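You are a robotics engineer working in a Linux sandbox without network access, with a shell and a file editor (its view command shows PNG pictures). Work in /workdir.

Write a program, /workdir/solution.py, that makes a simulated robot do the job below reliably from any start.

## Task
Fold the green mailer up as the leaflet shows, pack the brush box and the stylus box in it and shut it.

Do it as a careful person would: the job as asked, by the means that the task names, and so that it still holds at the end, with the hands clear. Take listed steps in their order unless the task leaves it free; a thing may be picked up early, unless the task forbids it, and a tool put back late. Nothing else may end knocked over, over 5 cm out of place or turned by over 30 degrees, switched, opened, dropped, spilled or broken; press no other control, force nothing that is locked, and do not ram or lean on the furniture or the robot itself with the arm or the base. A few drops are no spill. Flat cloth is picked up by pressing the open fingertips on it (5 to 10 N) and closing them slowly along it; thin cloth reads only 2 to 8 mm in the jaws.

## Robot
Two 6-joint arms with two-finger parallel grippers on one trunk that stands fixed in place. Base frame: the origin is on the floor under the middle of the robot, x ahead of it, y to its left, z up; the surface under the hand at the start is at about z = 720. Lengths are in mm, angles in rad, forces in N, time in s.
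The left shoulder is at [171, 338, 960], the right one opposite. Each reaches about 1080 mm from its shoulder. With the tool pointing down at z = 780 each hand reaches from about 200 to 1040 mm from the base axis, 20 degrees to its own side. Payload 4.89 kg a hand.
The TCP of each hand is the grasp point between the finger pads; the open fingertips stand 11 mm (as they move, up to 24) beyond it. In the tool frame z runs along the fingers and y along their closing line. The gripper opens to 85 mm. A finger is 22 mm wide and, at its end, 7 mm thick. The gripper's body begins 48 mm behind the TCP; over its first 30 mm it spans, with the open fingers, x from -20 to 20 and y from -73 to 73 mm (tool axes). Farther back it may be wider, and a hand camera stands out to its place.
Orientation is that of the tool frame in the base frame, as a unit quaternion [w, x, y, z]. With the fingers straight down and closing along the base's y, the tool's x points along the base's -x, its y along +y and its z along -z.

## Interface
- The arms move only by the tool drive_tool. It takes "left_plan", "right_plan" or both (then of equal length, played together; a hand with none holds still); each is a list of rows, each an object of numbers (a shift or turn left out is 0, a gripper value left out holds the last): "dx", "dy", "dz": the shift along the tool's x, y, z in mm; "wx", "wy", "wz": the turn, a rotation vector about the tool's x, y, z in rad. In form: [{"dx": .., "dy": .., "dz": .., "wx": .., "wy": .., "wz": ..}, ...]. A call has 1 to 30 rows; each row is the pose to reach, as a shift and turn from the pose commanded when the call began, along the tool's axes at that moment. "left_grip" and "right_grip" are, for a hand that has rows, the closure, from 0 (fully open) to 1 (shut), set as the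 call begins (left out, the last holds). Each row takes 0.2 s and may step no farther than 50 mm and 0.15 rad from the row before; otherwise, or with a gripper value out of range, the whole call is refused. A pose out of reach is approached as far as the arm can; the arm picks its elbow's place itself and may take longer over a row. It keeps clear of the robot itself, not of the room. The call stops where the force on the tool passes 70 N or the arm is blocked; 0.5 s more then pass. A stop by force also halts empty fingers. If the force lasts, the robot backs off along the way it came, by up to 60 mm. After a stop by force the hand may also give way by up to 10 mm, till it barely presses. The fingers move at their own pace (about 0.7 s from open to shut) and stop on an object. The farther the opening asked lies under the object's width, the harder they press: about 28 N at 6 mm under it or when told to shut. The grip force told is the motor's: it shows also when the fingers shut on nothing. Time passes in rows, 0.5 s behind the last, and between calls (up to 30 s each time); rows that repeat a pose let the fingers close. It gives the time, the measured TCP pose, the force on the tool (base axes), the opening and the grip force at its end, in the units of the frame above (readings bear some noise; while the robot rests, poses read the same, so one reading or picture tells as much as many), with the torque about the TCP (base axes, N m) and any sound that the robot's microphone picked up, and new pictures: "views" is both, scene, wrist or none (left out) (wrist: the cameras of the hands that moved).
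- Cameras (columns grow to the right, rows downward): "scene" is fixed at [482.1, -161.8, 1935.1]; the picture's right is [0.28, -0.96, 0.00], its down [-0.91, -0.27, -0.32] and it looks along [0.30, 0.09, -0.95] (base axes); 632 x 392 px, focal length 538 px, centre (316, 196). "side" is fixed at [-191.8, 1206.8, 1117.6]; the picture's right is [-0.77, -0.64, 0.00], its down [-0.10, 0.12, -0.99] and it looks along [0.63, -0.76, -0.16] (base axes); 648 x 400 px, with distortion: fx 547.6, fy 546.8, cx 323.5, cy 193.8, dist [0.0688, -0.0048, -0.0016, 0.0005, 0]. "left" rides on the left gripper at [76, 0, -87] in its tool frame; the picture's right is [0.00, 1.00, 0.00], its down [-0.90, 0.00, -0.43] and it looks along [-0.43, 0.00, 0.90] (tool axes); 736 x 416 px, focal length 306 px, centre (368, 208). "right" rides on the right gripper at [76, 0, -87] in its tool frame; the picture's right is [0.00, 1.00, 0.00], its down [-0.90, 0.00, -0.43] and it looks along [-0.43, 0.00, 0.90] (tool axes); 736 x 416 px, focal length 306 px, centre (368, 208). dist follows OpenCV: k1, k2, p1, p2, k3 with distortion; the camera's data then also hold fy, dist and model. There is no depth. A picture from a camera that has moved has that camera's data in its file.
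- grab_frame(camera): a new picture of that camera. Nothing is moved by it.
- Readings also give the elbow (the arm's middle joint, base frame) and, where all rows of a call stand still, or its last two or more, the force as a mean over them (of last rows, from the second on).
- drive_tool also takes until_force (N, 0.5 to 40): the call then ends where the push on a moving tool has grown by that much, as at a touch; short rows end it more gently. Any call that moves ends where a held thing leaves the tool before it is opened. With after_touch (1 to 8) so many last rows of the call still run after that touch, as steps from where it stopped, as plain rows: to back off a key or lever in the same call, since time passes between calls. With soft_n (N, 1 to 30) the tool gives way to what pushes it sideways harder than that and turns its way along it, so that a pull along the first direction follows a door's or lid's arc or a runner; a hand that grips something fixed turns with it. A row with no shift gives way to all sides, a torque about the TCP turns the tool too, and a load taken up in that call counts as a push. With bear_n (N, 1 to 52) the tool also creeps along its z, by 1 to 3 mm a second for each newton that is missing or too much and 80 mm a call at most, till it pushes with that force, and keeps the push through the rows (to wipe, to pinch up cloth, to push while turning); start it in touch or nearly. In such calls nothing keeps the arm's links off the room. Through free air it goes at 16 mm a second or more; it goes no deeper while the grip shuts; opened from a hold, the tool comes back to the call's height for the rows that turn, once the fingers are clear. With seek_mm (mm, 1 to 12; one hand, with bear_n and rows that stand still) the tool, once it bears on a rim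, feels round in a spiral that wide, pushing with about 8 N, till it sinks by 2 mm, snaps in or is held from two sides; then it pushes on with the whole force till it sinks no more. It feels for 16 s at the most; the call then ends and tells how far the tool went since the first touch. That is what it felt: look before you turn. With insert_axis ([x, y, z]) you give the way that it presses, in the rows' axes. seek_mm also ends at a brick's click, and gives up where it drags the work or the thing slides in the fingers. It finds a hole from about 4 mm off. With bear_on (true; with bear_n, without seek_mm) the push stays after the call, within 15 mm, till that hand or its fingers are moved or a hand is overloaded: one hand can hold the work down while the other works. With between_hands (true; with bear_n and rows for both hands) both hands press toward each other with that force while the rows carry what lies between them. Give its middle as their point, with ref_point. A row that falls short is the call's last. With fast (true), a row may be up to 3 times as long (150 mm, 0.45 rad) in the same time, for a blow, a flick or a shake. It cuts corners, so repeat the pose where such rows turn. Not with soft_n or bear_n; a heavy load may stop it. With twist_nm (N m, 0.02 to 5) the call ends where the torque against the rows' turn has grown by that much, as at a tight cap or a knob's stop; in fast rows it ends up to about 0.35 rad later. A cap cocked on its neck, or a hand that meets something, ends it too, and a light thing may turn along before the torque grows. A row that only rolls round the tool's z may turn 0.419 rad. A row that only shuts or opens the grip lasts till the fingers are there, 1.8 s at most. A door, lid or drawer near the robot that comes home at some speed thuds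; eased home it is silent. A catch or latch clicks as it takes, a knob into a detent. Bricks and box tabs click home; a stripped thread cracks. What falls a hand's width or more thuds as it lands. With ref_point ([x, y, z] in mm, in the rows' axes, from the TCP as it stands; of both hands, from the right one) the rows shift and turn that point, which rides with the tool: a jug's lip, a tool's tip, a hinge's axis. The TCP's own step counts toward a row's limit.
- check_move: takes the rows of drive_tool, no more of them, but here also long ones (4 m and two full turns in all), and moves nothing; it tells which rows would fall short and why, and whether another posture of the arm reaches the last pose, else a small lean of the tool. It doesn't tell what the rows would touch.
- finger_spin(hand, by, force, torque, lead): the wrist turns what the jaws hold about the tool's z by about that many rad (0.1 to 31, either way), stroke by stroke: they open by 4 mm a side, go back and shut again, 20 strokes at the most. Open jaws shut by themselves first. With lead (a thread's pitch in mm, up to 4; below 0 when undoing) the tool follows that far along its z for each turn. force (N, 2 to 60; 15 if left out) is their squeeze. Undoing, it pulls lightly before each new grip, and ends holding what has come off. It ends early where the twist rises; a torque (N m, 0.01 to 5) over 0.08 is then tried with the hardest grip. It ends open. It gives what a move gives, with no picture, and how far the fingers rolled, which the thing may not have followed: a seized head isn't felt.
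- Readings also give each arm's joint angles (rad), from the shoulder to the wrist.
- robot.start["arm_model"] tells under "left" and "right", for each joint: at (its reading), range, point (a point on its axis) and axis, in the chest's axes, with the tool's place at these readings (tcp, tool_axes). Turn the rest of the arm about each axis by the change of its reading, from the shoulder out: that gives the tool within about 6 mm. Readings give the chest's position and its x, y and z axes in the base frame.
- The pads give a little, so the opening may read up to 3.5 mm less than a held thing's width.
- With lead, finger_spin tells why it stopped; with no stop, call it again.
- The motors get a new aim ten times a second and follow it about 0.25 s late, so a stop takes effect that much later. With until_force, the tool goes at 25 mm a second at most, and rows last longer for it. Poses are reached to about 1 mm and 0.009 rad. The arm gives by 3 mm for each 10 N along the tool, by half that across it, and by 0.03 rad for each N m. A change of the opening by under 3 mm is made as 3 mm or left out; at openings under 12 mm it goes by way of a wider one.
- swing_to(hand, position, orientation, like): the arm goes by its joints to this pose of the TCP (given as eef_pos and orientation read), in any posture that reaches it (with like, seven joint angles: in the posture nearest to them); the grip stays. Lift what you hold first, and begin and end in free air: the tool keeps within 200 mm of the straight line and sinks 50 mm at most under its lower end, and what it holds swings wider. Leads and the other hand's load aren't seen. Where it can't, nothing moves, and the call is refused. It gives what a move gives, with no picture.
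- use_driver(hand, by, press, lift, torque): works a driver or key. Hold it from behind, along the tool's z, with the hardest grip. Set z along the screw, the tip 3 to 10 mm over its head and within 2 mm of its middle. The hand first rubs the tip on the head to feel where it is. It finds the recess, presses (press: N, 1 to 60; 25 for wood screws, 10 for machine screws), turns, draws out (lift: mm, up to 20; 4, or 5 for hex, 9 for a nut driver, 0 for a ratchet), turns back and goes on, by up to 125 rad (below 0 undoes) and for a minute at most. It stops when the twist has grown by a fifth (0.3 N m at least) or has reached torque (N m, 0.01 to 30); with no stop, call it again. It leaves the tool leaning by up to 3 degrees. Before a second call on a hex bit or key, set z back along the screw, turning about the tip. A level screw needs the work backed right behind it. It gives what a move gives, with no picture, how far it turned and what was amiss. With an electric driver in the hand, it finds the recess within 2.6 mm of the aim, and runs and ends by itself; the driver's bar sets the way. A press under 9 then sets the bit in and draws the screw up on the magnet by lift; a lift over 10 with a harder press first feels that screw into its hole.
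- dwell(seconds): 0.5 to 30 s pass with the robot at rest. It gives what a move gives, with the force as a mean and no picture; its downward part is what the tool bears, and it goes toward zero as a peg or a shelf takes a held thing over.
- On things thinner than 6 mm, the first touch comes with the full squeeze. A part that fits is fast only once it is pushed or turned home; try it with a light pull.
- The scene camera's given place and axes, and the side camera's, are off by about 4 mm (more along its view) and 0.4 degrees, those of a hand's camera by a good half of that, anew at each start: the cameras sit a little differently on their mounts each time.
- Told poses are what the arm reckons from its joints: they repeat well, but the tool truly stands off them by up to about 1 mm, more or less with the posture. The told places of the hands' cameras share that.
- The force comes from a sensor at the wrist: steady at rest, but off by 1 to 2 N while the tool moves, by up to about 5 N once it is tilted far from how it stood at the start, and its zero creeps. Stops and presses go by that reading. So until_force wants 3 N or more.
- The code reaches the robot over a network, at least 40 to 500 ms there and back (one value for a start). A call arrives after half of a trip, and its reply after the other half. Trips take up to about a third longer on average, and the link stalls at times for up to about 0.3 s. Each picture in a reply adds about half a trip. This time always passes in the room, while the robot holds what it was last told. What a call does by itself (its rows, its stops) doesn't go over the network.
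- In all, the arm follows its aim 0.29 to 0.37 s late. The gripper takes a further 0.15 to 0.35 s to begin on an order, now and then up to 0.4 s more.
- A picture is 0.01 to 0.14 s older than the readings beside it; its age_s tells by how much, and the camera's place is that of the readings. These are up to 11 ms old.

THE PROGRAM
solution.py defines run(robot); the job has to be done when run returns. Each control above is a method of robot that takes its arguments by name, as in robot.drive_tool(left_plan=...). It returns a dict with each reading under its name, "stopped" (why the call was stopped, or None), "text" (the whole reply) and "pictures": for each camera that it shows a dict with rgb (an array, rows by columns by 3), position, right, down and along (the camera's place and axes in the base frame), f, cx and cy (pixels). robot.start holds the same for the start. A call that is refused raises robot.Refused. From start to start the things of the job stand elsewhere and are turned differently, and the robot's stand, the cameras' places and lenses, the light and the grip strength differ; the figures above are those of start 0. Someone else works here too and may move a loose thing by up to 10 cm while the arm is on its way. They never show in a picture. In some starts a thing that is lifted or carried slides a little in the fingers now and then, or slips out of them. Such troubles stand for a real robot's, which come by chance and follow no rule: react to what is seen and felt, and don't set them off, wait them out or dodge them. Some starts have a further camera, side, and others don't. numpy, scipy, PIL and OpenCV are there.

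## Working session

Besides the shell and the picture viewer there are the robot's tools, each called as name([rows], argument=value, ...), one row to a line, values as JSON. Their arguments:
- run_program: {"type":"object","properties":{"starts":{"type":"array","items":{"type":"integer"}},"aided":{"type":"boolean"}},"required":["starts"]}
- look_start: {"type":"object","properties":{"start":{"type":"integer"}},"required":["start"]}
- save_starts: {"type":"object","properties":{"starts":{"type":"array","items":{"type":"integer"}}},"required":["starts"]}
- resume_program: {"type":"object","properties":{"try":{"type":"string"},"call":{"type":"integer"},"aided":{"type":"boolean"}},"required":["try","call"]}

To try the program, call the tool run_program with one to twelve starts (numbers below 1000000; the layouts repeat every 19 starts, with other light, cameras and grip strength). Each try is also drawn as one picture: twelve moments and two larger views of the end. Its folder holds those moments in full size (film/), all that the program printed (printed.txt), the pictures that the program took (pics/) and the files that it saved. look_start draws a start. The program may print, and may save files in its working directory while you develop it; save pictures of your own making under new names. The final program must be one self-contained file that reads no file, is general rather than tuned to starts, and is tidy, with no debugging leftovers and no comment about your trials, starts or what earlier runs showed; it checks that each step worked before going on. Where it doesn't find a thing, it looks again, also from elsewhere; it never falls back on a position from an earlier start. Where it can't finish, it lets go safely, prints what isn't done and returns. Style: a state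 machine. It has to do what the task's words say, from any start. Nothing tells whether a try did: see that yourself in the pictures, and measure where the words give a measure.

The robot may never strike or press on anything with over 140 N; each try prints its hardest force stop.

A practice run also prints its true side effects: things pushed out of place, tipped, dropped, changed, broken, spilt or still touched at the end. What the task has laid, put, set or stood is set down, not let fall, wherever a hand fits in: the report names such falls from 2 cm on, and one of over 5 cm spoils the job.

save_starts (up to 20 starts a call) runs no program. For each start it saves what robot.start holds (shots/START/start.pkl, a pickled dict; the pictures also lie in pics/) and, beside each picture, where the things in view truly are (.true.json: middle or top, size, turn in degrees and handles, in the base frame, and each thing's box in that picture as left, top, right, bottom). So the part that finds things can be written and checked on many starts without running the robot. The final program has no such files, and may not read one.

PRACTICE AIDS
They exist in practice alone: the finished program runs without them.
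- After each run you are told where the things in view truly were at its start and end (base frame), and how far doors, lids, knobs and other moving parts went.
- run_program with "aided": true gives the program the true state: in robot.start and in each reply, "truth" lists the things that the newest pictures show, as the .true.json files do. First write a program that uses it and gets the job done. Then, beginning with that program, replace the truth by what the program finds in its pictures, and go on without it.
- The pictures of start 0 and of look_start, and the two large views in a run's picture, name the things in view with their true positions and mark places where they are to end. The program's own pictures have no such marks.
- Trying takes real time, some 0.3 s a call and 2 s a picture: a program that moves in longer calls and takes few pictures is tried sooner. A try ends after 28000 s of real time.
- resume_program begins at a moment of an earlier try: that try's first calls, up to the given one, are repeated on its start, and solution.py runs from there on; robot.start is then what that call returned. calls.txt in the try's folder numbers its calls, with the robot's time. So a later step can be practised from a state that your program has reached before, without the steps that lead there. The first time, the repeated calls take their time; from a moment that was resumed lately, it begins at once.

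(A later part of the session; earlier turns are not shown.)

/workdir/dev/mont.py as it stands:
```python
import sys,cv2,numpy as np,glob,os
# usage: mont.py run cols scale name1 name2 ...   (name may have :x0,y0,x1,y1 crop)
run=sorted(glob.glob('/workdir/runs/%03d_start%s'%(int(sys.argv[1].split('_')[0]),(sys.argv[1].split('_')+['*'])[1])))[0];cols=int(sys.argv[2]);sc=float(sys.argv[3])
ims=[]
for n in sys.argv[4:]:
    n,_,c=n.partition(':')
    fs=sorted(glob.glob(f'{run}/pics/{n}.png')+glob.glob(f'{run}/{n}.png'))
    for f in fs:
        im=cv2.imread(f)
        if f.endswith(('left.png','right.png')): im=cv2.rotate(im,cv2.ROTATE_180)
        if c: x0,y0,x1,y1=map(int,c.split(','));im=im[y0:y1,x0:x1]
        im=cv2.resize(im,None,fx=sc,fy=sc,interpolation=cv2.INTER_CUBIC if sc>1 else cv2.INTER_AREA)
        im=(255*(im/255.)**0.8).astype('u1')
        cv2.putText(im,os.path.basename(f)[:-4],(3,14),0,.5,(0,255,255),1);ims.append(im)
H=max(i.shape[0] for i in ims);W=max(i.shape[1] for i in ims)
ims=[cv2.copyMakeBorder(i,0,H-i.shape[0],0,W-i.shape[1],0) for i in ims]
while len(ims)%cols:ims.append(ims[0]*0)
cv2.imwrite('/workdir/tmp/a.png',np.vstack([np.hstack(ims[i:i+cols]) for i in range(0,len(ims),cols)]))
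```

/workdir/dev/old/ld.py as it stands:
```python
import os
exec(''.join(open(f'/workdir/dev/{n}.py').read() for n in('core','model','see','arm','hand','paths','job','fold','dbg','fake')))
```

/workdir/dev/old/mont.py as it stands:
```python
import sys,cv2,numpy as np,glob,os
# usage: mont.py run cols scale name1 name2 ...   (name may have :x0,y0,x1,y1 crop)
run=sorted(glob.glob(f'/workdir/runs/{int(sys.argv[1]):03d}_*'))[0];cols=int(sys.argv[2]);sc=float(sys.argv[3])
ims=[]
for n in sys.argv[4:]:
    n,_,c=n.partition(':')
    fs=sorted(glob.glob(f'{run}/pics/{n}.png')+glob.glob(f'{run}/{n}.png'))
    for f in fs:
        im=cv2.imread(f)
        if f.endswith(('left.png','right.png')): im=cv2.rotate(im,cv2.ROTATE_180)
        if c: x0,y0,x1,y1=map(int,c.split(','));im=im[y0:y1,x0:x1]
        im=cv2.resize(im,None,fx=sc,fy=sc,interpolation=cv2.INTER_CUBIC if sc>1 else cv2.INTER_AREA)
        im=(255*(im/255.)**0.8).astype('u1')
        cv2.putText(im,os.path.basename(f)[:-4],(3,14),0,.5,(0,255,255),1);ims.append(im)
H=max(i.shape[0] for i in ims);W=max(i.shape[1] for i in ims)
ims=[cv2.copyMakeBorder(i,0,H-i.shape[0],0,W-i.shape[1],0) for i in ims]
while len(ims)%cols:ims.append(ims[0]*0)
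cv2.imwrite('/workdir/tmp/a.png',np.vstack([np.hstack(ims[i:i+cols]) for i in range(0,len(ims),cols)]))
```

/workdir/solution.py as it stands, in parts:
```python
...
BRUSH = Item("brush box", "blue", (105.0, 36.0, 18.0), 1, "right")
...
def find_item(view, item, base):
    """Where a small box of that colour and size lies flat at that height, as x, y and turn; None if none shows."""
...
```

run_program(starts=[99,100,101,102,103,104,105])

```text
start 99: the program ran to its end; ended at 841 s after 280 calls; force stops 0; side effects: none; picture: runs/081_start99/film.png
truly, at the start (base frame, mm): green mailer middle [786.0, -96.0, 721.0], turned 34.0 degrees; brush box middle [901.0, -335.0, 729.0], turned -25.0 degrees; green mailer inside top [784.0, -92.0, 723.0], turned 34.0 degrees; stylus box middle [900.0, 218.0, 729.0], turned -83.0 degrees; green mailer left front ear middle [741.0, -221.0, 721.0], turned to -0.0 degrees (shut 90.0, open 0.0); green mailer left wall top middle [662.0, -179.0, 721.0], turned to -0.0 degrees (shut 90.0, open 0.0); green mailer left inner wall middle [635.0, -196.0, 721.0], turned to -0.0 degrees (shut 90.0, open 0.0); green mailer left outer wall middle [688.0, -161.0, 721.0], turned to -0.0 degrees (shut 90.0, open 0.0); green mailer front wall middle [831.0, -162.0, 721.0], turned to 0.0 degrees (shut 90.0, open 0.0); green mailer tuck flap middle [656.0, 100.0, 721.0], turned to -0.0 degrees (shut 90.0, open 0.0); green mailer left back ear middle [653.0, -89.0, 721.0], turned to 0.0 degrees (shut 90.0, open 0.0); green mailer left lid wing middle [616.0, -17.0, 721.0], turned to 0.0 degrees (shut 90.0, open 0.0); green mailer lid middle [698.0, 37.0, 721.0], turned to -0.0 degrees (shut 90.0, open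 0.0); green mailer right front ear middle [920.0, -102.0, 721.0], turned to -0.0 degrees (shut 90.0, open 0.0); green mailer back wall middle [742.0, -29.0, 721.0], turned to -0.0 degrees (shut 90.0, open 0.0); green mailer right lid wing middle [779.0, 92.0, 721.0], turned to 0.0 degrees (shut 90.0, open 0.0)
truly, at the end (base frame, mm): green mailer middle [686.0, -18.0, 721.0], turned -59.0 degrees; brush box middle [712.0, -4.0, 732.0], turned 121.0 degrees; green mailer inside top [689.0, -16.0, 723.0], turned -59.0 degrees; stylus box middle [675.0, -24.0, 732.0], turned -59.0 degrees; green mailer left wall top middle [642.0, 55.0, 779.0], turned to 94.2 degrees (shut 90.0, open 0.0); green mailer right wall top middle [730.0, -91.0, 779.0], turned to 94.3 degrees (shut 90.0, open 0.0); green mailer left lid wing middle [646.0, 48.0, 758.0], turned to 88.8 degrees (shut 90.0, open 0.0); green mailer left front ear middle [617.0, 39.0, 749.0], turned to 89.4 degrees (shut 90.0, open 0.0); green mailer right lid wing middle [726.0, -85.0, 758.0], turned to 88.8 degrees (shut 90.0, open 0.0); green mailer right front ear middle [704.0, -107.0, 749.0], turned to 89.4 degrees (shut 90.0, open 0.0); green mailer left outer wall middle [640.0, 57.0, 751.0], turned to 89.5 degrees (shut 90.0, open 0.0); green mailer right outer wall middle [731.0, -94.0, 751.0], turned to 89.5 degrees (shut 90.0, open 0.0); green mailer left inner wall middle [644.0, 51.0, 751.0], turned to 85.1 degrees (shut 90.0, open 0.0); green mailer right inner wall middle [728.0, -88.0, 751.0], turned to 85.0 degrees (shut 90.0, open 0.0); green mailer lid middle [686.0, -18.0, 779.0], turned to 89.6 degrees (shut 90.0, open 0.0); green mailer left back ear middle [666.0, 69.0, 749.0], turned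 to 89.5 degrees (shut 90.0, open 0.0)
truly, parts that move: green mailer left front ear turns from 90 (shut) to 0 (open) degrees: -0 at the start, -39.8 to 157.7 on the way, 89.4 at the end; green mailer left wall top turns from 90 (shut) to 0 (open) degrees: -0 at the start, -0 to 95.8 on the way, 94.2 at the end; green mailer left inner wall turns from 90 (shut) to 0 (open) degrees: -0 at the start, -0 to 100 on the way, 85.1 at the end; green mailer left outer wall turns from 90 (shut) to 0 (open) degrees: -0 at the start, -0 to 90.6 on the way, 89.5 at the end; green mailer front wall turns from 90 (shut) to 0 (open) degrees: 0 at the start, 0 to 149.7 on the way, 89.1 at the end; green mailer tuck flap turns from 90 (shut) to 0 (open) degrees: -0 at the start, -0 to 118.8 on the way, 90 at the end; green mailer left back ear turns from 90 (shut) to 0 (open) degrees: 0 at the start, -23.5 to 153.5 on the way, 89.5 at the end; green mailer left lid wing turns from 90 (shut) to 0 (open) degrees: 0 at the start, -0.7 to 92.2 on the way, 88.8 at the end
the mailer is folded, packed and shut

start 100: the program ran to its end; ended at 870 s after 283 calls; force stops 0; side effects: none; picture: runs/081_start100/film.png
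truly, at the start (base frame, mm): green mailer middle [794.0, -18.0, 721.0], turned 179.0 degrees; brush box middle [909.0, -337.0, 729.0], turned -155.0 degrees; green mailer inside top [794.0, -22.0, 723.0], turned 179.0 degrees; stylus box middle [881.0, 214.0, 729.0], turned -87.0 degrees; green mailer right lid wing middle [693.0, -176.0, 721.0], turned to 0.0 degrees (shut 90.0, open 0.0); green mailer right front ear middle [687.0, 62.0, 721.0], turned to -0.0 degrees (shut 90.0, open 0.0); green mailer right back ear middle [685.0, -96.0, 721.0], turned to 0.0 degrees (shut 90.0, open 0.0); green mailer tuck flap middle [791.0, -253.0, 721.0], turned to -0.0 degrees (shut 90.0, open 0.0); green mailer right inner wall middle [612.0, -16.0, 721.0], turned to -0.0 degrees (shut 90.0, open 0.0); green mailer lid middle [792.0, -178.0, 721.0], turned to -0.0 degrees (shut 90.0, open 0.0); green mailer right wall top middle [644.0, -16.0, 721.0], turned to -0.0 degrees (shut 90.0, open 0.0); green mailer right outer wall middle [676.0, -16.0, 721.0], turned to -0.0 degrees (shut 90.0, open 0.0); green mailer front wall middle [795.0, 62.0, 721.0], turned to 0.0 degrees (shut 90.0, open 0.0); green mailer back wall middle [793.0, -99.0, 721.0], turned to -0.0 degrees (shut 90.0, open 0.0)
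truly, at the end (base frame, mm): green mailer middle [684.0, -20.0, 721.0], turned -58.0 degrees; brush box middle [709.0, -5.0, 732.0], turned -58.0 degrees; green mailer inside top [687.0, -18.0, 723.0], turned -58.0 degrees; stylus box middle [672.0, -26.0, 732.0], turned -58.0 degrees; green mailer right wall top middle [728.0, -93.0, 779.0], turned to 94.6 degrees (shut 90.0, open 0.0); green mailer left wall top middle [639.0, 52.0, 779.0], turned to 94.6 degrees (shut 90.0, open 0.0); green mailer right lid wing middle [725.0, -86.0, 757.0], turned to 88.9 degrees (shut 90.0, open 0.0); green mailer left lid wing middle [644.0, 46.0, 757.0], turned to 88.9 degrees (shut 90.0, open 0.0); green mailer right front ear middle [703.0, -108.0, 749.0], turned to 89.4 degrees (shut 90.0, open 0.0); green mailer left front ear middle [614.0, 37.0, 749.0], turned to 89.4 degrees (shut 90.0, open 0.0); green mailer right outer wall middle [730.0, -96.0, 751.0], turned to 89.5 degrees (shut 90.0, open 0.0); green mailer left outer wall middle [637.0, 55.0, 751.0], turned to 89.5 degrees (shut 90.0, open 0.0); green mailer right inner wall middle [726.0, -90.0, 751.0], turned to 84.7 degrees (shut 90.0, open 0.0); green mailer left inner wall middle [641.0, 49.0, 751.0], turned to 84.6 degrees (shut 90.0, open 0.0); green mailer lid middle [684.0, -20.0, 779.0], turned to 89.9 degrees (shut 90.0, open 0.0); green mailer right back ear middle [752.0, -78.0, 749.0], turned to 89.5 degrees (shut 90.0, open 0.0)
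truly, parts that move: green mailer right lid wing turns from 90 (shut) to 0 (open) degrees: 0 at the start, 0 to 91.8 on the way, 88.9 at the end; green mailer right front ear turns from 90 (shut) to 0 (open) degrees: -0 at the start, -42.2 to 157.7 on the way, 89.4 at the end; green mailer right back ear turns from 90 (shut) to 0 (open) degrees: 0 at the start, -24.1 to 149.7 on the way, 89.5 at the end; green mailer tuck flap turns from 90 (shut) to 0 (open) degrees: -0 at the start, -0 to 119.8 on the way, 89.7 at the end; green mailer right inner wall turns from 90 (shut) to 0 (open) degrees: -0 at the start, -0 to 109.9 on the way, 84.7 at the end; green mailer lid turns from 90 (shut) to 0 (open) degrees: -0 at the start, -58.8 to 89.9 on the way, 89.9 at the end; green mailer right wall top turns from 90 (shut) to 0 (open) degrees: -0 at the start, -0.4 to 98.6 on the way, 94.6 at the end; green mailer right outer wall turns from 90 (shut) to 0 (open) degrees: -0 at the start, -0 to 90.5 on the way, 89.5 at the end
the mailer is folded, packed and shut

start 101: the program ran to its end; ended at 992 s after 286 calls; force stops 0; side effects: none; picture: runs/081_start101/film.png
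truly, at the start (base frame, mm): green mailer middle [827.0, 71.0, 721.0], turned 106.0 degrees; brush box middle [919.0, -265.0, 729.0], turned -69.0 degrees; green mailer inside top [823.0, 70.0, 723.0], turned 106.0 degrees; stylus box middle [931.0, 275.0, 729.0], turned -87.0 degrees; green mailer right inner wall middle [778.0, 246.0, 721.0], turned to -0.0 degrees (shut 90.0, open 0.0); green mailer right back ear middle [722.0, 154.0, 721.0], turned to 0.0 degrees (shut 90.0, open 0.0); green mailer right wall top middle [787.0, 216.0, 721.0], turned to -0.0 degrees (shut 90.0, open 0.0); green mailer right lid wing middle [647.0, 123.0, 721.0], turned to 0.0 degrees (shut 90.0, open 0.0); green mailer right outer wall middle [795.0, 185.0, 721.0], turned to -0.0 degrees (shut 90.0, open 0.0); green mailer right front ear middle [874.0, 196.0, 721.0], turned to -0.0 degrees (shut 90.0, open 0.0); green mailer back wall middle [749.0, 50.0, 721.0], turned to -0.0 degrees (shut 90.0, open 0.0); sandwich press switch middle [770.0, -759.0, 928.0], turned to -7.0 degrees (shut -7.0, open 7.0); green mailer lid middle [673.0, 28.0, 721.0], turned to -0.0 degrees (shut 90.0, open 0.0); green mailer tuck flap middle [601.0, 8.0, 721.0], turned to -0.0 degrees (shut 90.0, open 0.0); green mailer front wall middle [904.0, 93.0, 721.0], turned to 0.0 degrees (shut 90.0, open 0.0)
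truly, at the end (base frame, mm): green mailer middle [669.0, -25.0, 721.0], turned -57.0 degrees; brush box middle [695.0, -11.0, 732.0], turned 123.0 degrees; green mailer inside top [672.0, -22.0, 723.0], turned -57.0 degrees; stylus box middle [658.0, -33.0, 732.0], turned -57.0 degrees; green mailer right wall top middle [715.0, -96.0, 779.0], turned to 92.8 degrees (shut 90.0, open 0.0); green mailer left wall top middle [623.0, 47.0, 779.0], turned to 93.8 degrees (shut 90.0, open 0.0); green mailer right lid wing middle [711.0, -89.0, 757.0], turned to 88.9 degrees (shut 90.0, open 0.0); green mailer right front ear middle [690.0, -112.0, 749.0], turned to 89.4 degrees (shut 90.0, open 0.0); green mailer left lid wing middle [628.0, 41.0, 757.0], turned to 88.9 degrees (shut 90.0, open 0.0); green mailer left front ear middle [598.0, 31.0, 749.0], turned to 89.4 degrees (shut 90.0, open 0.0); green mailer right outer wall middle [717.0, -99.0, 751.0], turned to 89.5 degrees (shut 90.0, open 0.0); green mailer right inner wall middle [713.0, -93.0, 751.0], turned to 86.5 degrees (shut 90.0, open 0.0); green mailer left outer wall middle [621.0, 50.0, 751.0], turned to 89.5 degrees (shut 90.0, open 0.0); green mailer lid middle [669.0, -24.0, 778.0], turned to 90.5 degrees (shut 90.0, open 0.0); green mailer left inner wall middle [625.0, 44.0, 751.0], turned to 85.5 degrees (shut 90.0, open 0.0); green mailer right back ear middle [739.0, -81.0, 749.0], turned to 89.4 degrees (shut 90.0, open 0.0)
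truly, parts that move: green mailer right inner wall turns from 90 (shut) to 0 (open) degrees: -0 at the start, -0 to 108.4 on the way, 86.5 at the end; green mailer right back ear turns from 90 (shut) to 0 (open) degrees: 0 at the start, -23.2 to 150.2 on the way, 89.4 at the end; green mailer right wall top turns from 90 (shut) to 0 (open) degrees: -0 at the start, -0.4 to 98.4 on the way, 92.8 at the end; green mailer right lid wing turns from 90 (shut) to 0 (open) degrees: 0 at the start, 0 to 91.8 on the way, 88.9 at the end; green mailer right outer wall turns from 90 (shut) to 0 (open) degrees: -0 at the start, -0 to 90.5 on the way, 89.5 at the end; green mailer right front ear turns from 90 (shut) to 0 (open) degrees: -0 at the start, -44.6 to 155.5 on the way, 89.4 at the end; green mailer back wall turns from 90 (shut) to 0 (open) degrees: -0 at the start, -0 to 146.2 on the way, 91.2 at the end; sandwich press switch turns from -7 (shut) to 7 (open) degrees: -7 at the start, -7 to -7 on the way, -7 at the end
the mailer is folded, packed and shut

start 102: the program ran to its end; ended at 829 s after 278 calls; force stops 0; side effects: none; picture: runs/081_start102/film.png
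truly, at the start (base frame, mm): green mailer middle [826.0, -2.0, 721.0], turned 91.0 degrees; brush box middle [947.0, -244.0, 729.0], turned 63.0 degrees; green mailer inside top [822.0, -2.0, 723.0], turned 91.0 degrees; stylus box middle [931.0, 276.0, 729.0], turned -68.0 degrees; green mailer left lid wing middle [667.0, -102.0, 721.0], turned to 0.0 degrees (shut 90.0, open 0.0); green mailer tuck flap middle [591.0, -5.0, 721.0], turned to -0.0 degrees (shut 90.0, open 0.0); green mailer right inner wall middle [823.0, 180.0, 721.0], turned to -0.0 degrees (shut 90.0, open 0.0); green mailer left back ear middle [748.0, -110.0, 721.0], turned to 0.0 degrees (shut 90.0, open 0.0); green mailer right lid wing middle [665.0, 94.0, 721.0], turned to 0.0 degrees (shut 90.0, open 0.0); green mailer right back ear middle [745.0, 105.0, 721.0], turned to 0.0 degrees (shut 90.0, open 0.0); green mailer right wall top middle [824.0, 148.0, 721.0], turned to -0.0 degrees (shut 90.0, open 0.0); green mailer lid middle [666.0, -4.0, 721.0], turned to -0.0 degrees (shut 90.0, open 0.0); green mailer right outer wall middle [824.0, 116.0, 721.0], turned to -0.0 degrees (shut 90.0, open 0.0); green mailer left inner wall middle [828.0, -183.0, 721.0], turned to -0.0 degrees (shut 90.0, open 0.0); green mailer left wall top middle [827.0, -152.0, 721.0], turned to -0.0 degrees (shut 90.0, open 0.0); green mailer back wall middle [745.0, -3.0, 721.0], turned to -0.0 degrees (shut 90.0, open 0.0)
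truly, at the end (base frame, mm): green mailer middle [682.0, -17.0, 721.0], turned -58.0 degrees; brush box middle [707.0, -2.0, 732.0], turned 122.0 degrees; green mailer inside top [685.0, -15.0, 723.0], turned -58.0 degrees; stylus box middle [671.0, -22.0, 732.0], turned -59.0 degrees; green mailer right wall top middle [726.0, -90.0, 779.0], turned to 94.2 degrees (shut 90.0, open 0.0); green mailer left wall top middle [637.0, 56.0, 779.0], turned to 94.3 degrees (shut 90.0, open 0.0); green mailer right lid wing middle [722.0, -83.0, 758.0], turned to 88.8 degrees (shut 90.0, open 0.0); green mailer left lid wing middle [641.0, 49.0, 758.0], turned to 88.8 degrees (shut 90.0, open 0.0); green mailer right front ear middle [701.0, -105.0, 749.0], turned to 89.4 degrees (shut 90.0, open 0.0); green mailer left front ear middle [612.0, 40.0, 749.0], turned to 89.4 degrees (shut 90.0, open 0.0); green mailer right outer wall middle [728.0, -92.0, 751.0], turned to 89.5 degrees (shut 90.0, open 0.0); green mailer left outer wall middle [635.0, 58.0, 751.0], turned to 89.5 degrees (shut 90.0, open 0.0); green mailer right inner wall middle [724.0, -86.0, 751.0], turned to 85.0 degrees (shut 90.0, open 0.0); green mailer left inner wall middle [639.0, 52.0, 751.0], turned to 85.0 degrees (shut 90.0, open 0.0); green mailer lid middle [682.0, -17.0, 779.0], turned to 89.6 degrees (shut 90.0, open 0.0); green mailer right back ear middle [750.0, -75.0, 749.0], turned to 89.5 degrees (shut 90.0, open 0.0)
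truly, parts that move: green mailer left lid wing turns from 90 (shut) to 0 (open) degrees: 0 at the start, -0.7 to 92.2 on the way, 88.8 at the end; green mailer tuck flap turns from 90 (shut) to 0 (open) degrees: -0 at the start, -0 to 119.5 on the way, 90 at the end; green mailer right inner wall turns from 90 (shut) to 0 (open) degrees: -0 at the start, -0 to 110.4 on the way, 85 at the end; green mailer left back ear turns from 90 (shut) to 0 (open) degrees: 0 at the start, -23.1 to 151.2 on the way, 89.5 at the end; green mailer right lid wing turns from 90 (shut) to 0 (open) degrees: 0 at the start, 0 to 92.1 on the way, 88.8 at the end; green mailer right back ear turns from 90 (shut) to 0 (open) degrees: 0 at the start, -23.1 to 151.2 on the way, 89.5 at the end; green mailer right wall top turns from 90 (shut) to 0 (open) degrees: -0 at the start, -0.4 to 98.6 on the way, 94.2 at the end; green mailer lid turns from 90 (shut) to 0 (open) degrees: -0 at the start, -57.7 to 89.6 on the way, 89.6 at the end
the mailer is folded, packed and shut

start 103: the program ran to its end; ended at 833 s after 289 calls; force stops 0; side effects: none; picture: runs/081_start103/film.png
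truly, at the start (base frame, mm): green mailer middle [824.0, -73.0, 721.0], turned 47.0 degrees; brush box middle [912.0, -349.0, 729.0], turned -154.0 degrees; green mailer inside top [821.0, -70.0, 723.0], turned 47.0 degrees; stylus box middle [888.0, 258.0, 729.0], turned -71.0 degrees; green mailer tuck flap middle [652.0, 87.0, 721.0], turned to -0.0 degrees (shut 90.0, open 0.0); green mailer right lid wing middle [773.0, 108.0, 721.0], turned to 0.0 degrees (shut 90.0, open 0.0); green mailer lid middle [707.0, 36.0, 721.0], turned to -0.0 degrees (shut 90.0, open 0.0); green mailer left inner wall middle [701.0, -206.0, 721.0], turned to -0.0 degrees (shut 90.0, open 0.0); green mailer right back ear middle [839.0, 60.0, 721.0], turned to 0.0 degrees (shut 90.0, open 0.0); green mailer left wall top middle [722.0, -183.0, 721.0], turned to -0.0 degrees (shut 90.0, open 0.0); green mailer left front ear middle [809.0, -205.0, 721.0], turned to -0.0 degrees (shut 90.0, open 0.0); green mailer back wall middle [765.0, -18.0, 721.0], turned to -0.0 degrees (shut 90.0, open 0.0); green mailer left outer wall middle [744.0, -159.0, 721.0], turned to -0.0 degrees (shut 90.0, open 0.0); green mailer left lid wing middle [640.0, -36.0, 721.0], turned to 0.0 degrees (shut 90.0, open 0.0); sandwich press switch middle [770.0, -759.0, 928.0], turned to -7.0 degrees (shut -7.0, open 7.0); green mailer right outer wall middle [904.0, 13.0, 721.0], turned to -0.0 degrees (shut 90.0, open 0.0)
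truly, at the end (base frame, mm): green mailer middle [678.0, -23.0, 721.0], turned -59.0 degrees; brush box middle [707.0, -9.0, 732.0], turned -59.0 degrees; green mailer inside top [682.0, -21.0, 723.0], turned -59.0 degrees; stylus box middle [667.0, -30.0, 732.0], turned -57.0 degrees; green mailer left wall top middle [634.0, 50.0, 779.0], turned to 92.2 degrees (shut 90.0, open 0.0); green mailer right wall top middle [723.0, -96.0, 779.0], turned to 92.9 degrees (shut 90.0, open 0.0); green mailer left lid wing middle [638.0, 43.0, 757.0], turned to 88.9 degrees (shut 90.0, open 0.0); green mailer right lid wing middle [719.0, -89.0, 757.0], turned to 88.9 degrees (shut 90.0, open 0.0); green mailer left front ear middle [609.0, 34.0, 749.0], turned to 89.4 degrees (shut 90.0, open 0.0); green mailer right front ear middle [698.0, -111.0, 749.0], turned to 89.4 degrees (shut 90.0, open 0.0); green mailer left outer wall middle [632.0, 53.0, 751.0], turned to 89.5 degrees (shut 90.0, open 0.0); green mailer right outer wall middle [725.0, -98.0, 751.0], turned to 89.5 degrees (shut 90.0, open 0.0); green mailer left inner wall middle [636.0, 47.0, 751.0], turned to 87.1 degrees (shut 90.0, open 0.0); green mailer right inner wall middle [721.0, -92.0, 751.0], turned to 86.4 degrees (shut 90.0, open 0.0); green mailer lid middle [679.0, -23.0, 778.0], turned to 90.0 degrees (shut 90.0, open 0.0); green mailer left back ear middle [658.0, 65.0, 749.0], turned to 89.5 degrees (shut 90.0, open 0.0)
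truly, parts that move: green mailer tuck flap turns from 90 (shut) to 0 (open) degrees: -0 at the start, -0 to 119.6 on the way, 89.6 at the end; green mailer right lid wing turns from 90 (shut) to 0 (open) degrees: 0 at the start, 0 to 92.2 on the way, 88.9 at the end; green mailer lid turns from 90 (shut) to 0 (open) degrees: -0 at the start, -57.5 to 90 on the way, 90 at the end; green mailer left inner wall turns from 90 (shut) to 0 (open) degrees: -0 at the start, -0 to 109.5 on the way, 87.1 at the end; green mailer right back ear turns from 90 (shut) to 0 (open) degrees: 0 at the start, -22.5 to 151 on the way, 89.5 at the end; green mailer left wall top turns from 90 (shut) to 0 (open) degrees: -0 at the start, -0 to 94.5 on the way, 92.2 at the end; green mailer left front ear turns from 90 (shut) to 0 (open) degrees: -0 at the start, -47.4 to 156.8 on the way, 89.4 at the end; green mailer back wall turns from 90 (shut) to 0 (open) degrees: -0 at the start, -0 to 146 on the way, 91.2 at the end
pack the brush box: a place is out of the right hand's reach
the mailer is folded, packed and shut

start 104: the program ran to its end; ended at 827 s after 284 calls; force stops 0; side effects: none; picture: runs/081_start104/film.png
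truly, at the start (base frame, mm): green mailer middle [668.0, -136.0, 721.0], turned -102.0 degrees; brush box middle [853.0, -400.0, 729.0], turned -111.0 degrees; green mailer inside top [672.0, -136.0, 723.0], turned -102.0 degrees; stylus box middle [813.0, 161.0, 729.0], turned -89.0 degrees; green mailer right inner wall middle [631.0, -313.0, 721.0], turned to -0.0 degrees (shut 90.0, open 0.0); green mailer right front ear middle [568.0, -225.0, 721.0], turned to -0.0 degrees (shut 90.0, open 0.0); green mailer right wall top middle [637.0, -282.0, 721.0], turned to -0.0 degrees (shut 90.0, open 0.0); green mailer right outer wall middle [644.0, -251.0, 721.0], turned to -0.0 degrees (shut 90.0, open 0.0); green mailer right back ear middle [723.0, -257.0, 721.0], turned to 0.0 degrees (shut 90.0, open 0.0); green mailer front wall middle [589.0, -119.0, 721.0], turned to 0.0 degrees (shut 90.0, open 0.0)
truly, at the end (base frame, mm): green mailer middle [681.0, -19.0, 722.0], turned -58.0 degrees; brush box middle [708.0, -4.0, 732.0], turned -58.0 degrees; green mailer inside top [684.0, -17.0, 723.0], turned -58.0 degrees; stylus box middle [672.0, -24.0, 732.0], turned -58.0 degrees; green mailer left wall top middle [635.0, 54.0, 779.0], turned to 94.8 degrees (shut 90.0, open 0.0); green mailer right wall top middle [726.0, -91.0, 779.0], turned to 94.5 degrees (shut 90.0, open 0.0); green mailer left lid wing middle [640.0, 47.0, 758.0], turned to 88.9 degrees (shut 90.0, open 0.0); green mailer right lid wing middle [722.0, -84.0, 758.0], turned to 88.9 degrees (shut 90.0, open 0.0); green mailer left front ear middle [611.0, 38.0, 749.0], turned to 89.4 degrees (shut 90.0, open 0.0); green mailer right front ear middle [701.0, -106.0, 749.0], turned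 to 89.4 degrees (shut 90.0, open 0.0); green mailer left outer wall middle [634.0, 56.0, 751.0], turned to 89.5 degrees (shut 90.0, open 0.0); green mailer right outer wall middle [728.0, -94.0, 751.0], turned to 89.5 degrees (shut 90.0, open 0.0); green mailer left inner wall middle [637.0, 50.0, 751.0], turned to 84.4 degrees (shut 90.0, open 0.0); green mailer right inner wall middle [724.0, -88.0, 751.0], turned to 84.8 degrees (shut 90.0, open 0.0); green mailer lid middle [681.0, -19.0, 779.0], turned to 89.8 degrees (shut 90.0, open 0.0); green mailer left back ear middle [660.0, 69.0, 749.0], turned to 89.5 degrees (shut 90.0, open 0.0)
truly, parts that move: green mailer right inner wall turns from 90 (shut) to 0 (open) degrees: -0 at the start, -0 to 99.4 on the way, 84.8 at the end; green mailer right front ear turns from 90 (shut) to 0 (open) degrees: -0 at the start, -44.7 to 155.1 on the way, 89.4 at the end; green mailer right wall top turns from 90 (shut) to 0 (open) degrees: -0 at the start, -0.4 to 98.5 on the way, 94.5 at the end; green mailer right outer wall turns from 90 (shut) to 0 (open) degrees: -0 at the start, -0 to 90.5 on the way, 89.5 at the end; green mailer right back ear turns from 90 (shut) to 0 (open) degrees: 0 at the start, -23.6 to 150.5 on the way, 89.5 at the end; green mailer front wall turns from 90 (shut) to 0 (open) degrees: 0 at the start, 0 to 150.9 on the way, 89.2 at the end; green mailer left inner wall turns from 90 (shut) to 0 (open) degrees: -0 at the start, -0 to 101.8 on the way, 84.4 at the end; green mailer left wall top turns from 90 (shut) to 0 (open) degrees: -0 at the start, -0 to 95.2 on the way, 94.8 at the end
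the mailer is folded, packed and shut

start 105: the program ran to its end; ended at 900 s after 308 calls; force stops 0; side effects: none; picture: runs/081_start105/film.png
truly, at the start (base frame, mm): green mailer middle [861.0, 31.0, 721.0], turned 94.0 degrees; brush box middle [1008.0, -207.0, 729.0], turned -90.0 degrees; green mailer inside top [857.0, 31.0, 723.0], turned 94.0 degrees; stylus box middle [940.0, 312.0, 729.0], turned -119.0 degrees; green mailer left lid wing middle [708.0, -77.0, 721.0], turned to 0.0 degrees (shut 90.0, open 0.0); green mailer tuck flap middle [627.0, 16.0, 721.0], turned to -0.0 degrees (shut 90.0, open 0.0); green mailer left back ear middle [789.0, -81.0, 721.0], turned to 0.0 degrees (shut 90.0, open 0.0); green mailer lid middle [702.0, 21.0, 721.0], turned to -0.0 degrees (shut 90.0, open 0.0); green mailer left inner wall middle [873.0, -150.0, 721.0], turned to -0.0 degrees (shut 90.0, open 0.0); green mailer left wall top middle [871.0, -119.0, 721.0], turned to -0.0 degrees (shut 90.0, open 0.0); green mailer back wall middle [781.0, 26.0, 721.0], turned to -0.0 degrees (shut 90.0, open 0.0); green mailer left outer wall middle [869.0, -86.0, 721.0], turned to -0.0 degrees (shut 90.0, open 0.0); green mailer right lid wing middle [695.0, 119.0, 721.0], turned to 0.0 degrees (shut 90.0, open 0.0)
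truly, at the end (base frame, mm): green mailer middle [683.0, -20.0, 721.0], turned -58.0 degrees; brush box middle [710.0, -7.0, 732.0], turned -58.0 degrees; green mailer inside top [687.0, -18.0, 723.0], turned -58.0 degrees; stylus box middle [669.0, -28.0, 732.0], turned -58.0 degrees; green mailer left wall top middle [638.0, 52.0, 779.0], turned to 93.7 degrees (shut 90.0, open 0.0); green mailer right wall top middle [729.0, -92.0, 779.0], turned to 94.6 degrees (shut 90.0, open 0.0); green mailer left lid wing middle [643.0, 46.0, 758.0], turned to 88.9 degrees (shut 90.0, open 0.0); green mailer right lid wing middle [725.0, -86.0, 758.0], turned to 88.8 degrees (shut 90.0, open 0.0); green mailer left front ear middle [613.0, 36.0, 749.0], turned to 89.4 degrees (shut 90.0, open 0.0); green mailer right front ear middle [704.0, -108.0, 749.0], turned to 89.4 degrees (shut 90.0, open 0.0); green mailer left outer wall middle [636.0, 55.0, 751.0], turned to 89.5 degrees (shut 90.0, open 0.0); green mailer right outer wall middle [731.0, -95.0, 751.0], turned to 89.5 degrees (shut 90.0, open 0.0); green mailer left inner wall middle [640.0, 49.0, 751.0], turned to 85.6 degrees (shut 90.0, open 0.0); green mailer right inner wall middle [727.0, -89.0, 751.0], turned to 84.6 degrees (shut 90.0, open 0.0); green mailer lid middle [684.0, -20.0, 779.0], turned to 89.7 degrees (shut 90.0, open 0.0); green mailer left back ear middle [662.0, 67.0, 749.0], turned to 89.5 degrees (shut 90.0, open 0.0)
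truly, parts that move: green mailer left lid wing turns from 90 (shut) to 0 (open) degrees: 0 at the start, -0.7 to 91.9 on the way, 88.9 at the end; green mailer tuck flap turns from 90 (shut) to 0 (open) degrees: -0 at the start, -0 to 119.6 on the way, 89.9 at the end; green mailer left back ear turns from 90 (shut) to 0 (open) degrees: 0 at the start, -22.9 to 156.9 on the way, 89.5 at the end; green mailer lid turns from 90 (shut) to 0 (open) degrees: -0 at the start, -57.6 to 89.7 on the way, 89.7 at the end; green mailer left inner wall turns from 90 (shut) to 0 (open) degrees: -0 at the start, -0 to 101.2 on the way, 85.6 at the end; green mailer left wall top turns from 90 (shut) to 0 (open) degrees: -0 at the start, -0 to 94.1 on the way, 93.7 at the end; green mailer back wall turns from 90 (shut) to 0 (open) degrees: -0 at the start, -0 to 146.1 on the way, 91.2 at the end; green mailer left outer wall turns from 90 (shut) to 0 (open) degrees: -0 at the start, -0 to 90.5 on the way, 89.5 at the end
the mailer is folded, packed and shut
```

```bash
cd /workdir; ls runs/081_start103/pics | grep png | tail -32 | tr '\n' ' '; sed -n '/def find_items/,/def in_the_way/p;/def spot/,/^    def /p' dev/blank.py; sed -n '/^Item/,$p' dev/see.py | head -120
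```

```text
257_right.png 258_left.png 259_scene.png 260_left.png 261_left.png 261_right.png 261_scene.png 262_right.png 263_right.png 268_left.png 275_right.png 276_right.png 278_left.png 279_right.png 284_right.png 285_right.png 286_left.png 287_scene.png 288_left.png 289_left.png 294_right.png 301_left.png 302_left.png 303_right.png 315_left.png 315_right.png 325_right.png 332_right.png 333_left.png 334_right.png 335_left.png 336_left.png     def find_items(self, attempt, items=(BRUSH, STYLUS)):
        if attempt:
            self.survey(attempt - 1)
        for camera in ("scene", *HANDS):
            missing = [item for item in items if item not in self.items]
            for view in self.views(*[camera] * bool(missing)):
                self.items.update({i: place for i in missing if (place := self.spot(view, i)) is not None})

    def spot(self, view, item, base=0.0):
    def spot(self, view, item, base=0.0):
        return find_item(corrected(view, self.box), item, self.box["z"] + base)
        return find_item(corrected(view, self.box), item, self.box["z"] + base)


    def in_place(self):
    def in_place(self):
        off, turned = self.off_from(self.work_place)
        return len(self.level) == 2 and off < 12 and turned < 4

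    def route(self, swing):
        """The blank's frames while it is turned by that much.

        It is drawn near, away from the things behind it, and leaves the lane in which it lay only at the end of the turn."""
        def frame(yaw):
            x, y = self.work_place
            aside = np.interp(abs(wrap(WORK_YAW - yaw)), (0, 35), (y, self.lane))
            return shift(x + overhang(yaw) - overhang(WORK_YAW), aside) @ turn(UP, yaw)
        frames = [frame(yaw) for yaw in sweep(self.box["yaw"], self.box["yaw"] + swing, 6)]
        return [blend(floor_pose(dict(self.box, z=0.0)), frames[0], s) for s in np.linspace(0, 1, 5)] + frames[1:]

    def in_the_way(self, item, place):
```

View /workdir/runs/081_start103/film.png

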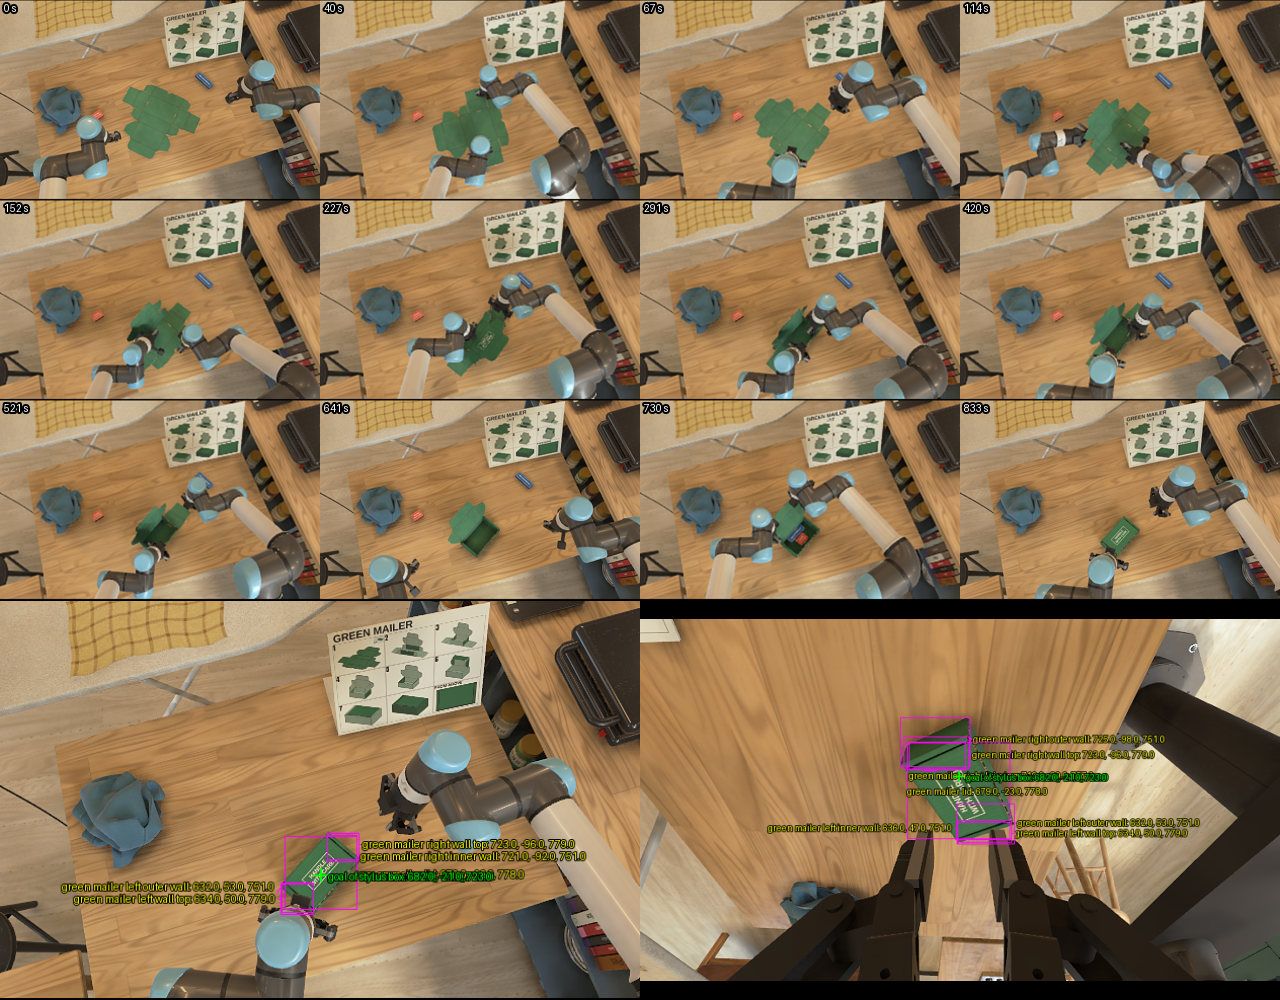

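```bash
cd /workdir && sed -n '/^def item_mask/,/^def share_inside/p;/^def find_item/,/^def [a-eg-z]/p' solution.py | head -120; grep -n "^Item\|^BRUSH\|^STYLUS\|^class Item" solution.py; cat dev/ld.py | head -30; ls runs/081_start103/pics | grep png | tr '\n' ' '
```

```text
def item_mask(rgb, colour):
    r, g, b, total = channels(rgb)
    if colour == "blue":
        core = ((b - r) / total > 0.03) & ((b - g) / total > 0.025)
        return (cv2.dilate(core.astype(np.uint8), np.ones((3, 3), np.uint8)) > 0) & ((b - r) / total > -0.1) & ((b - g) / total > -0.03)
    return ((r - 2 * g + b) / total > 0.085) & ((r - g) / total > 0.14)


def item_blobs(view, item, base):
    """Outlines of the item's colour, without and with the glare and the print that adjoin it."""
    r, g, b, total = channels(view["rgb"])
    colour = item_mask(view["rgb"], item.colour) & ~view["hidden"]
    pale = (total > 300) & (r > g - 0.03 * total) & ((r - b < 0.085 * total) | (r - 2 * g + b > 0.035 * total))
    distance = cv2.distanceTransform((~colour).astype(np.uint8), cv2.DIST_L2, 3) * (view["position"][2] - base) / view["f"]
    for mask in (colour, colour | pale & (distance < 0.35 * item.size[0]) & ~view["hidden"]):
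        mask = cv2.morphologyEx(mask.astype(np.uint8), cv2.MORPH_CLOSE, np.ones((5, 5), np.uint8))
        for contour in cv2.findContours(mask, cv2.RETR_EXTERNAL, cv2.CHAIN_APPROX_NONE)[0]:
            if len(contour) >= 25 and colour[cv2.fillPoly(np.zeros_like(mask), [contour], 1) > 0].mean() > 0.15:
                yield contour


def item_outline(view, size, place, base):
    corners = np.array([(x, y, z) for x in (-0.5, 0.5) for y in (-0.5, 0.5) for z in (0, 1)]) * size
    return cv2.convexHull(project(view, apply(shift(*place[:2], base) @ turn(UP, place[2]), corners)).astype(np.float32))


def find_item(view, item, base):
def find_item(view, item, base):
    """Where a small box of that colour and size lies flat at that height, as x, y and turn; None if none shows."""
    """Where a small box of that colour and size lies flat at that height, as x, y and turn; None if none shows."""
    blind = cv2.dilate(np.pad(view["hidden"][2:-2, 2:-2], 2, constant_values=True).astype(np.uint8), np.ones((5, 5), np.uint8)) > 0
    blind = cv2.dilate(np.pad(view["hidden"][2:-2, 2:-2], 2, constant_values=True).astype(np.uint8), np.ones((5, 5), np.uint8)) > 0
    best = (0.75, None)
    best = (0.75, None)
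    for contour in item_blobs(view, item, base):
    for contour in item_blobs(view, item, base):
        pixels = contour[:, 0].astype(float)
        pixels = contour[:, 0].astype(float)
        rays = view["along"] + ((pixels + 0.5 - (view["cx"], view["cy"])) / view["f"]) @ (view["right"], view["down"])
        rays = view["along"] + ((pixels + 0.5 - (view["cx"], view["cy"])) / view["f"]) @ (view["right"], view["down"])
        if rays[:, 2].max() > -0.25:
        if rays[:, 2].max() > -0.25:
            continue
            continue
        plan = (view["position"] + rays * (base + 0.7 * item.size[2] - view["position"][2]) / rays[:, 2:])[:, :2]
        plan = (view["position"] + rays * (base + 0.7 * item.size[2] - view["position"][2]) / rays[:, 2:])[:, :2]
        middle, (a, b), angle = cv2.minAreaRect(plan.astype(np.float32))
        middle, (a, b), angle = cv2.minAreaRect(plan.astype(np.float32))
        rim = pixels[~blind[contour[:, 0, 1], contour[:, 0, 0]]]
        rim = pixels[~blind[contour[:, 0, 1], contour[:, 0, 0]]]
        if not (0.5 < a * b / (item.size[0] * item.size[1]) < 2.2 and on_table(middle) and len(rim) > 0.6 * len(pixels)):
        if not (0.5 < a * b / (item.size[0] * item.size[1]) < 2.2 and on_table(middle) and len(rim) > 0.6 * len(pixels)):
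            continue
            continue
        rim = rim[::1 + len(rim) // 60]
        rim = rim[::1 + len(rim) // 60]


        def misses(place):
        def misses(place):
            shape = item_outline(view, item.size, place, base)
            shape = item_outline(view, item.size, place, base)
            return [cv2.pointPolygonTest(shape, tuple(p), True) - 0.5 for p in rim]
            return [cv2.pointPolygonTest(shape, tuple(p), True) - 0.5 for p in rim]
        blob = cv2.convexHull(contour).astype(np.float32)
        blob = cv2.convexHull(contour).astype(np.float32)
        for start in (angle, angle + 90):
        for start in (angle, angle + 90):
            place = least_squares(misses, (*middle, start + 360), loss="soft_l1", diff_step=3e-4, max_nfev=25).x
            place = least_squares(misses, (*middle, start + 360), loss="soft_l1", diff_step=3e-4, max_nfev=25).x
            shape = item_outline(view, item.size, place, base)
            shape = item_outline(view, item.size, place, base)
            shared = cv2.intersectConvexConvex(shape, blob)[0]
            shared = cv2.intersectConvexConvex(shape, blob)[0]
            match = shared / (cv2.contourArea(shape) + cv2.contourArea(blob) - shared) + 1.5 / math.sqrt(cv2.contourArea(shape))
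            match = shared / (cv2.contourArea(shape) + cv2.contourArea(blob) - shared) + 1.5 / math.sqrt(cv2.contourArea(shape))
            if match > best[0]:
            if match > best[0]:
                best = (match, place)
                best = (match, place)
    return best[1]
    return best[1]




def share_inside(view, item, floor):
def share_inside(view, item, floor):
197:Item = namedtuple("Item", "name colour size across hand")
198:BRUSH = Item("brush box", "blue", (105.0, 36.0, 18.0), 1, "right")
199:STYLUS = Item("stylus box", "red", (55.0, 42.0, 18.0), 0, "left")
import os
exec(''.join(open(f'/workdir/dev/{n}.py').read() for n in('core','model','see','arm','hand','paths','job','blank','fold','pack','machine','fake')))
np.set_printoptions(precision=1, suppress=True, linewidth=200)
000_left.png 000_right.png 000_scene.png 000_side.png 001_left.png 001_right.png 003_left.png 003_right.png 012_left.png 012_right.png 016_left.png 016_right.png 017_left.png 017_right.png 024_left.png 024_right.png 025_left.png 025_right.png 027_left.png 027_right.png 028_left.png 028_right.png 030_left.png 030_right.png 048_left.png 057_left.png 059_right.png 060_left.png 076_right.png 083_right.png 084_left.png 086_right.png 097_left.png 098_right.png 099_left.png 099_right.png 105_right.png 112_right.png 118_right.png 120_left.png 121_right.png 131_left.png 137_left.png 142_left.png 145_right.png 146_left.png 157_right.png 158_left.png 159_right.png 174_left.png 191_left.png 197_left.png 199_right.png 200_left.png 215_right.png 233_right.png 235_right.png 240_right.png 246_right.png 248_left.png 249_right.png 250_scene.png 254_left.png 254_right.png 256_right.png 257_right.png 258_left.png 259_scene.png 260_left.png 261_left.png 261_right.png 261_scene.png 262_right.png 263_right.png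 268_left.png 275_right.png 276_right.png 278_left.png 279_right.png 284_right.png 285_right.png 286_left.png 287_scene.png 288_left.png 289_left.png 294_right.png 301_left.png 302_left.png 303_right.png 315_left.png 315_right.png 325_right.png 332_right.png 333_left.png 334_right.png 335_left.png 336_left.png 
```

```bash
cd /workdir && sed -n '/^def on_table/,/^def /p' solution.py | head -8; cat runs/081_start103/pics/250_scene.json; cat > tmp/chk103.py <<'E'
exec(open('/workdir/dev/ld.py').read())
import json,sys
def load(p):
    d=json.load(open(p+'.json')); d={k:(np.array(v,float) if isinstance(v,list) else v) for k,v in d.items()}
    d['rgb']=cv2.imread(p+'.png')[:,:,::-1].copy(); d['hidden']=np.zeros(d['rgb'].shape[:2],bool); return d
if __name__=='__main__':
  for n in ('249_right','250_scene','259_scene','261_scene'):
    v=load('/workdir/runs/081_start103/pics/'+n)
    try: print(n, find_item(v,BRUSH,720.))
    except Exception as e: print(n, 'ERR', e, list(v))
E
python3 tmp/chk103.py; python3 dev/mont.py 81_103 2 1 250_scene 259_scene
```

```text
def on_table(place):
    return 400 < place[0] < 1200 and abs(place[1]) < 580


# ---------------------------------------------------------------- the arms

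def tip_length(gap):
{"position": [410.7, 65.2, 2108.6], "right": [-0.3015, -0.9535, 0.0], "down": [-0.8983, 0.2841, -0.3352], "along": [0.3196, -0.101, -0.9422], "f": 538.5, "cx": 316.0, "cy": 196.0, "age_s": 0.037}249_right None
250_scene [ 874.3 -444.3  600.1]
259_scene [ 871.3 -441.6  419.1]
261_scene [ 912.6 -349.3  385. ]
```

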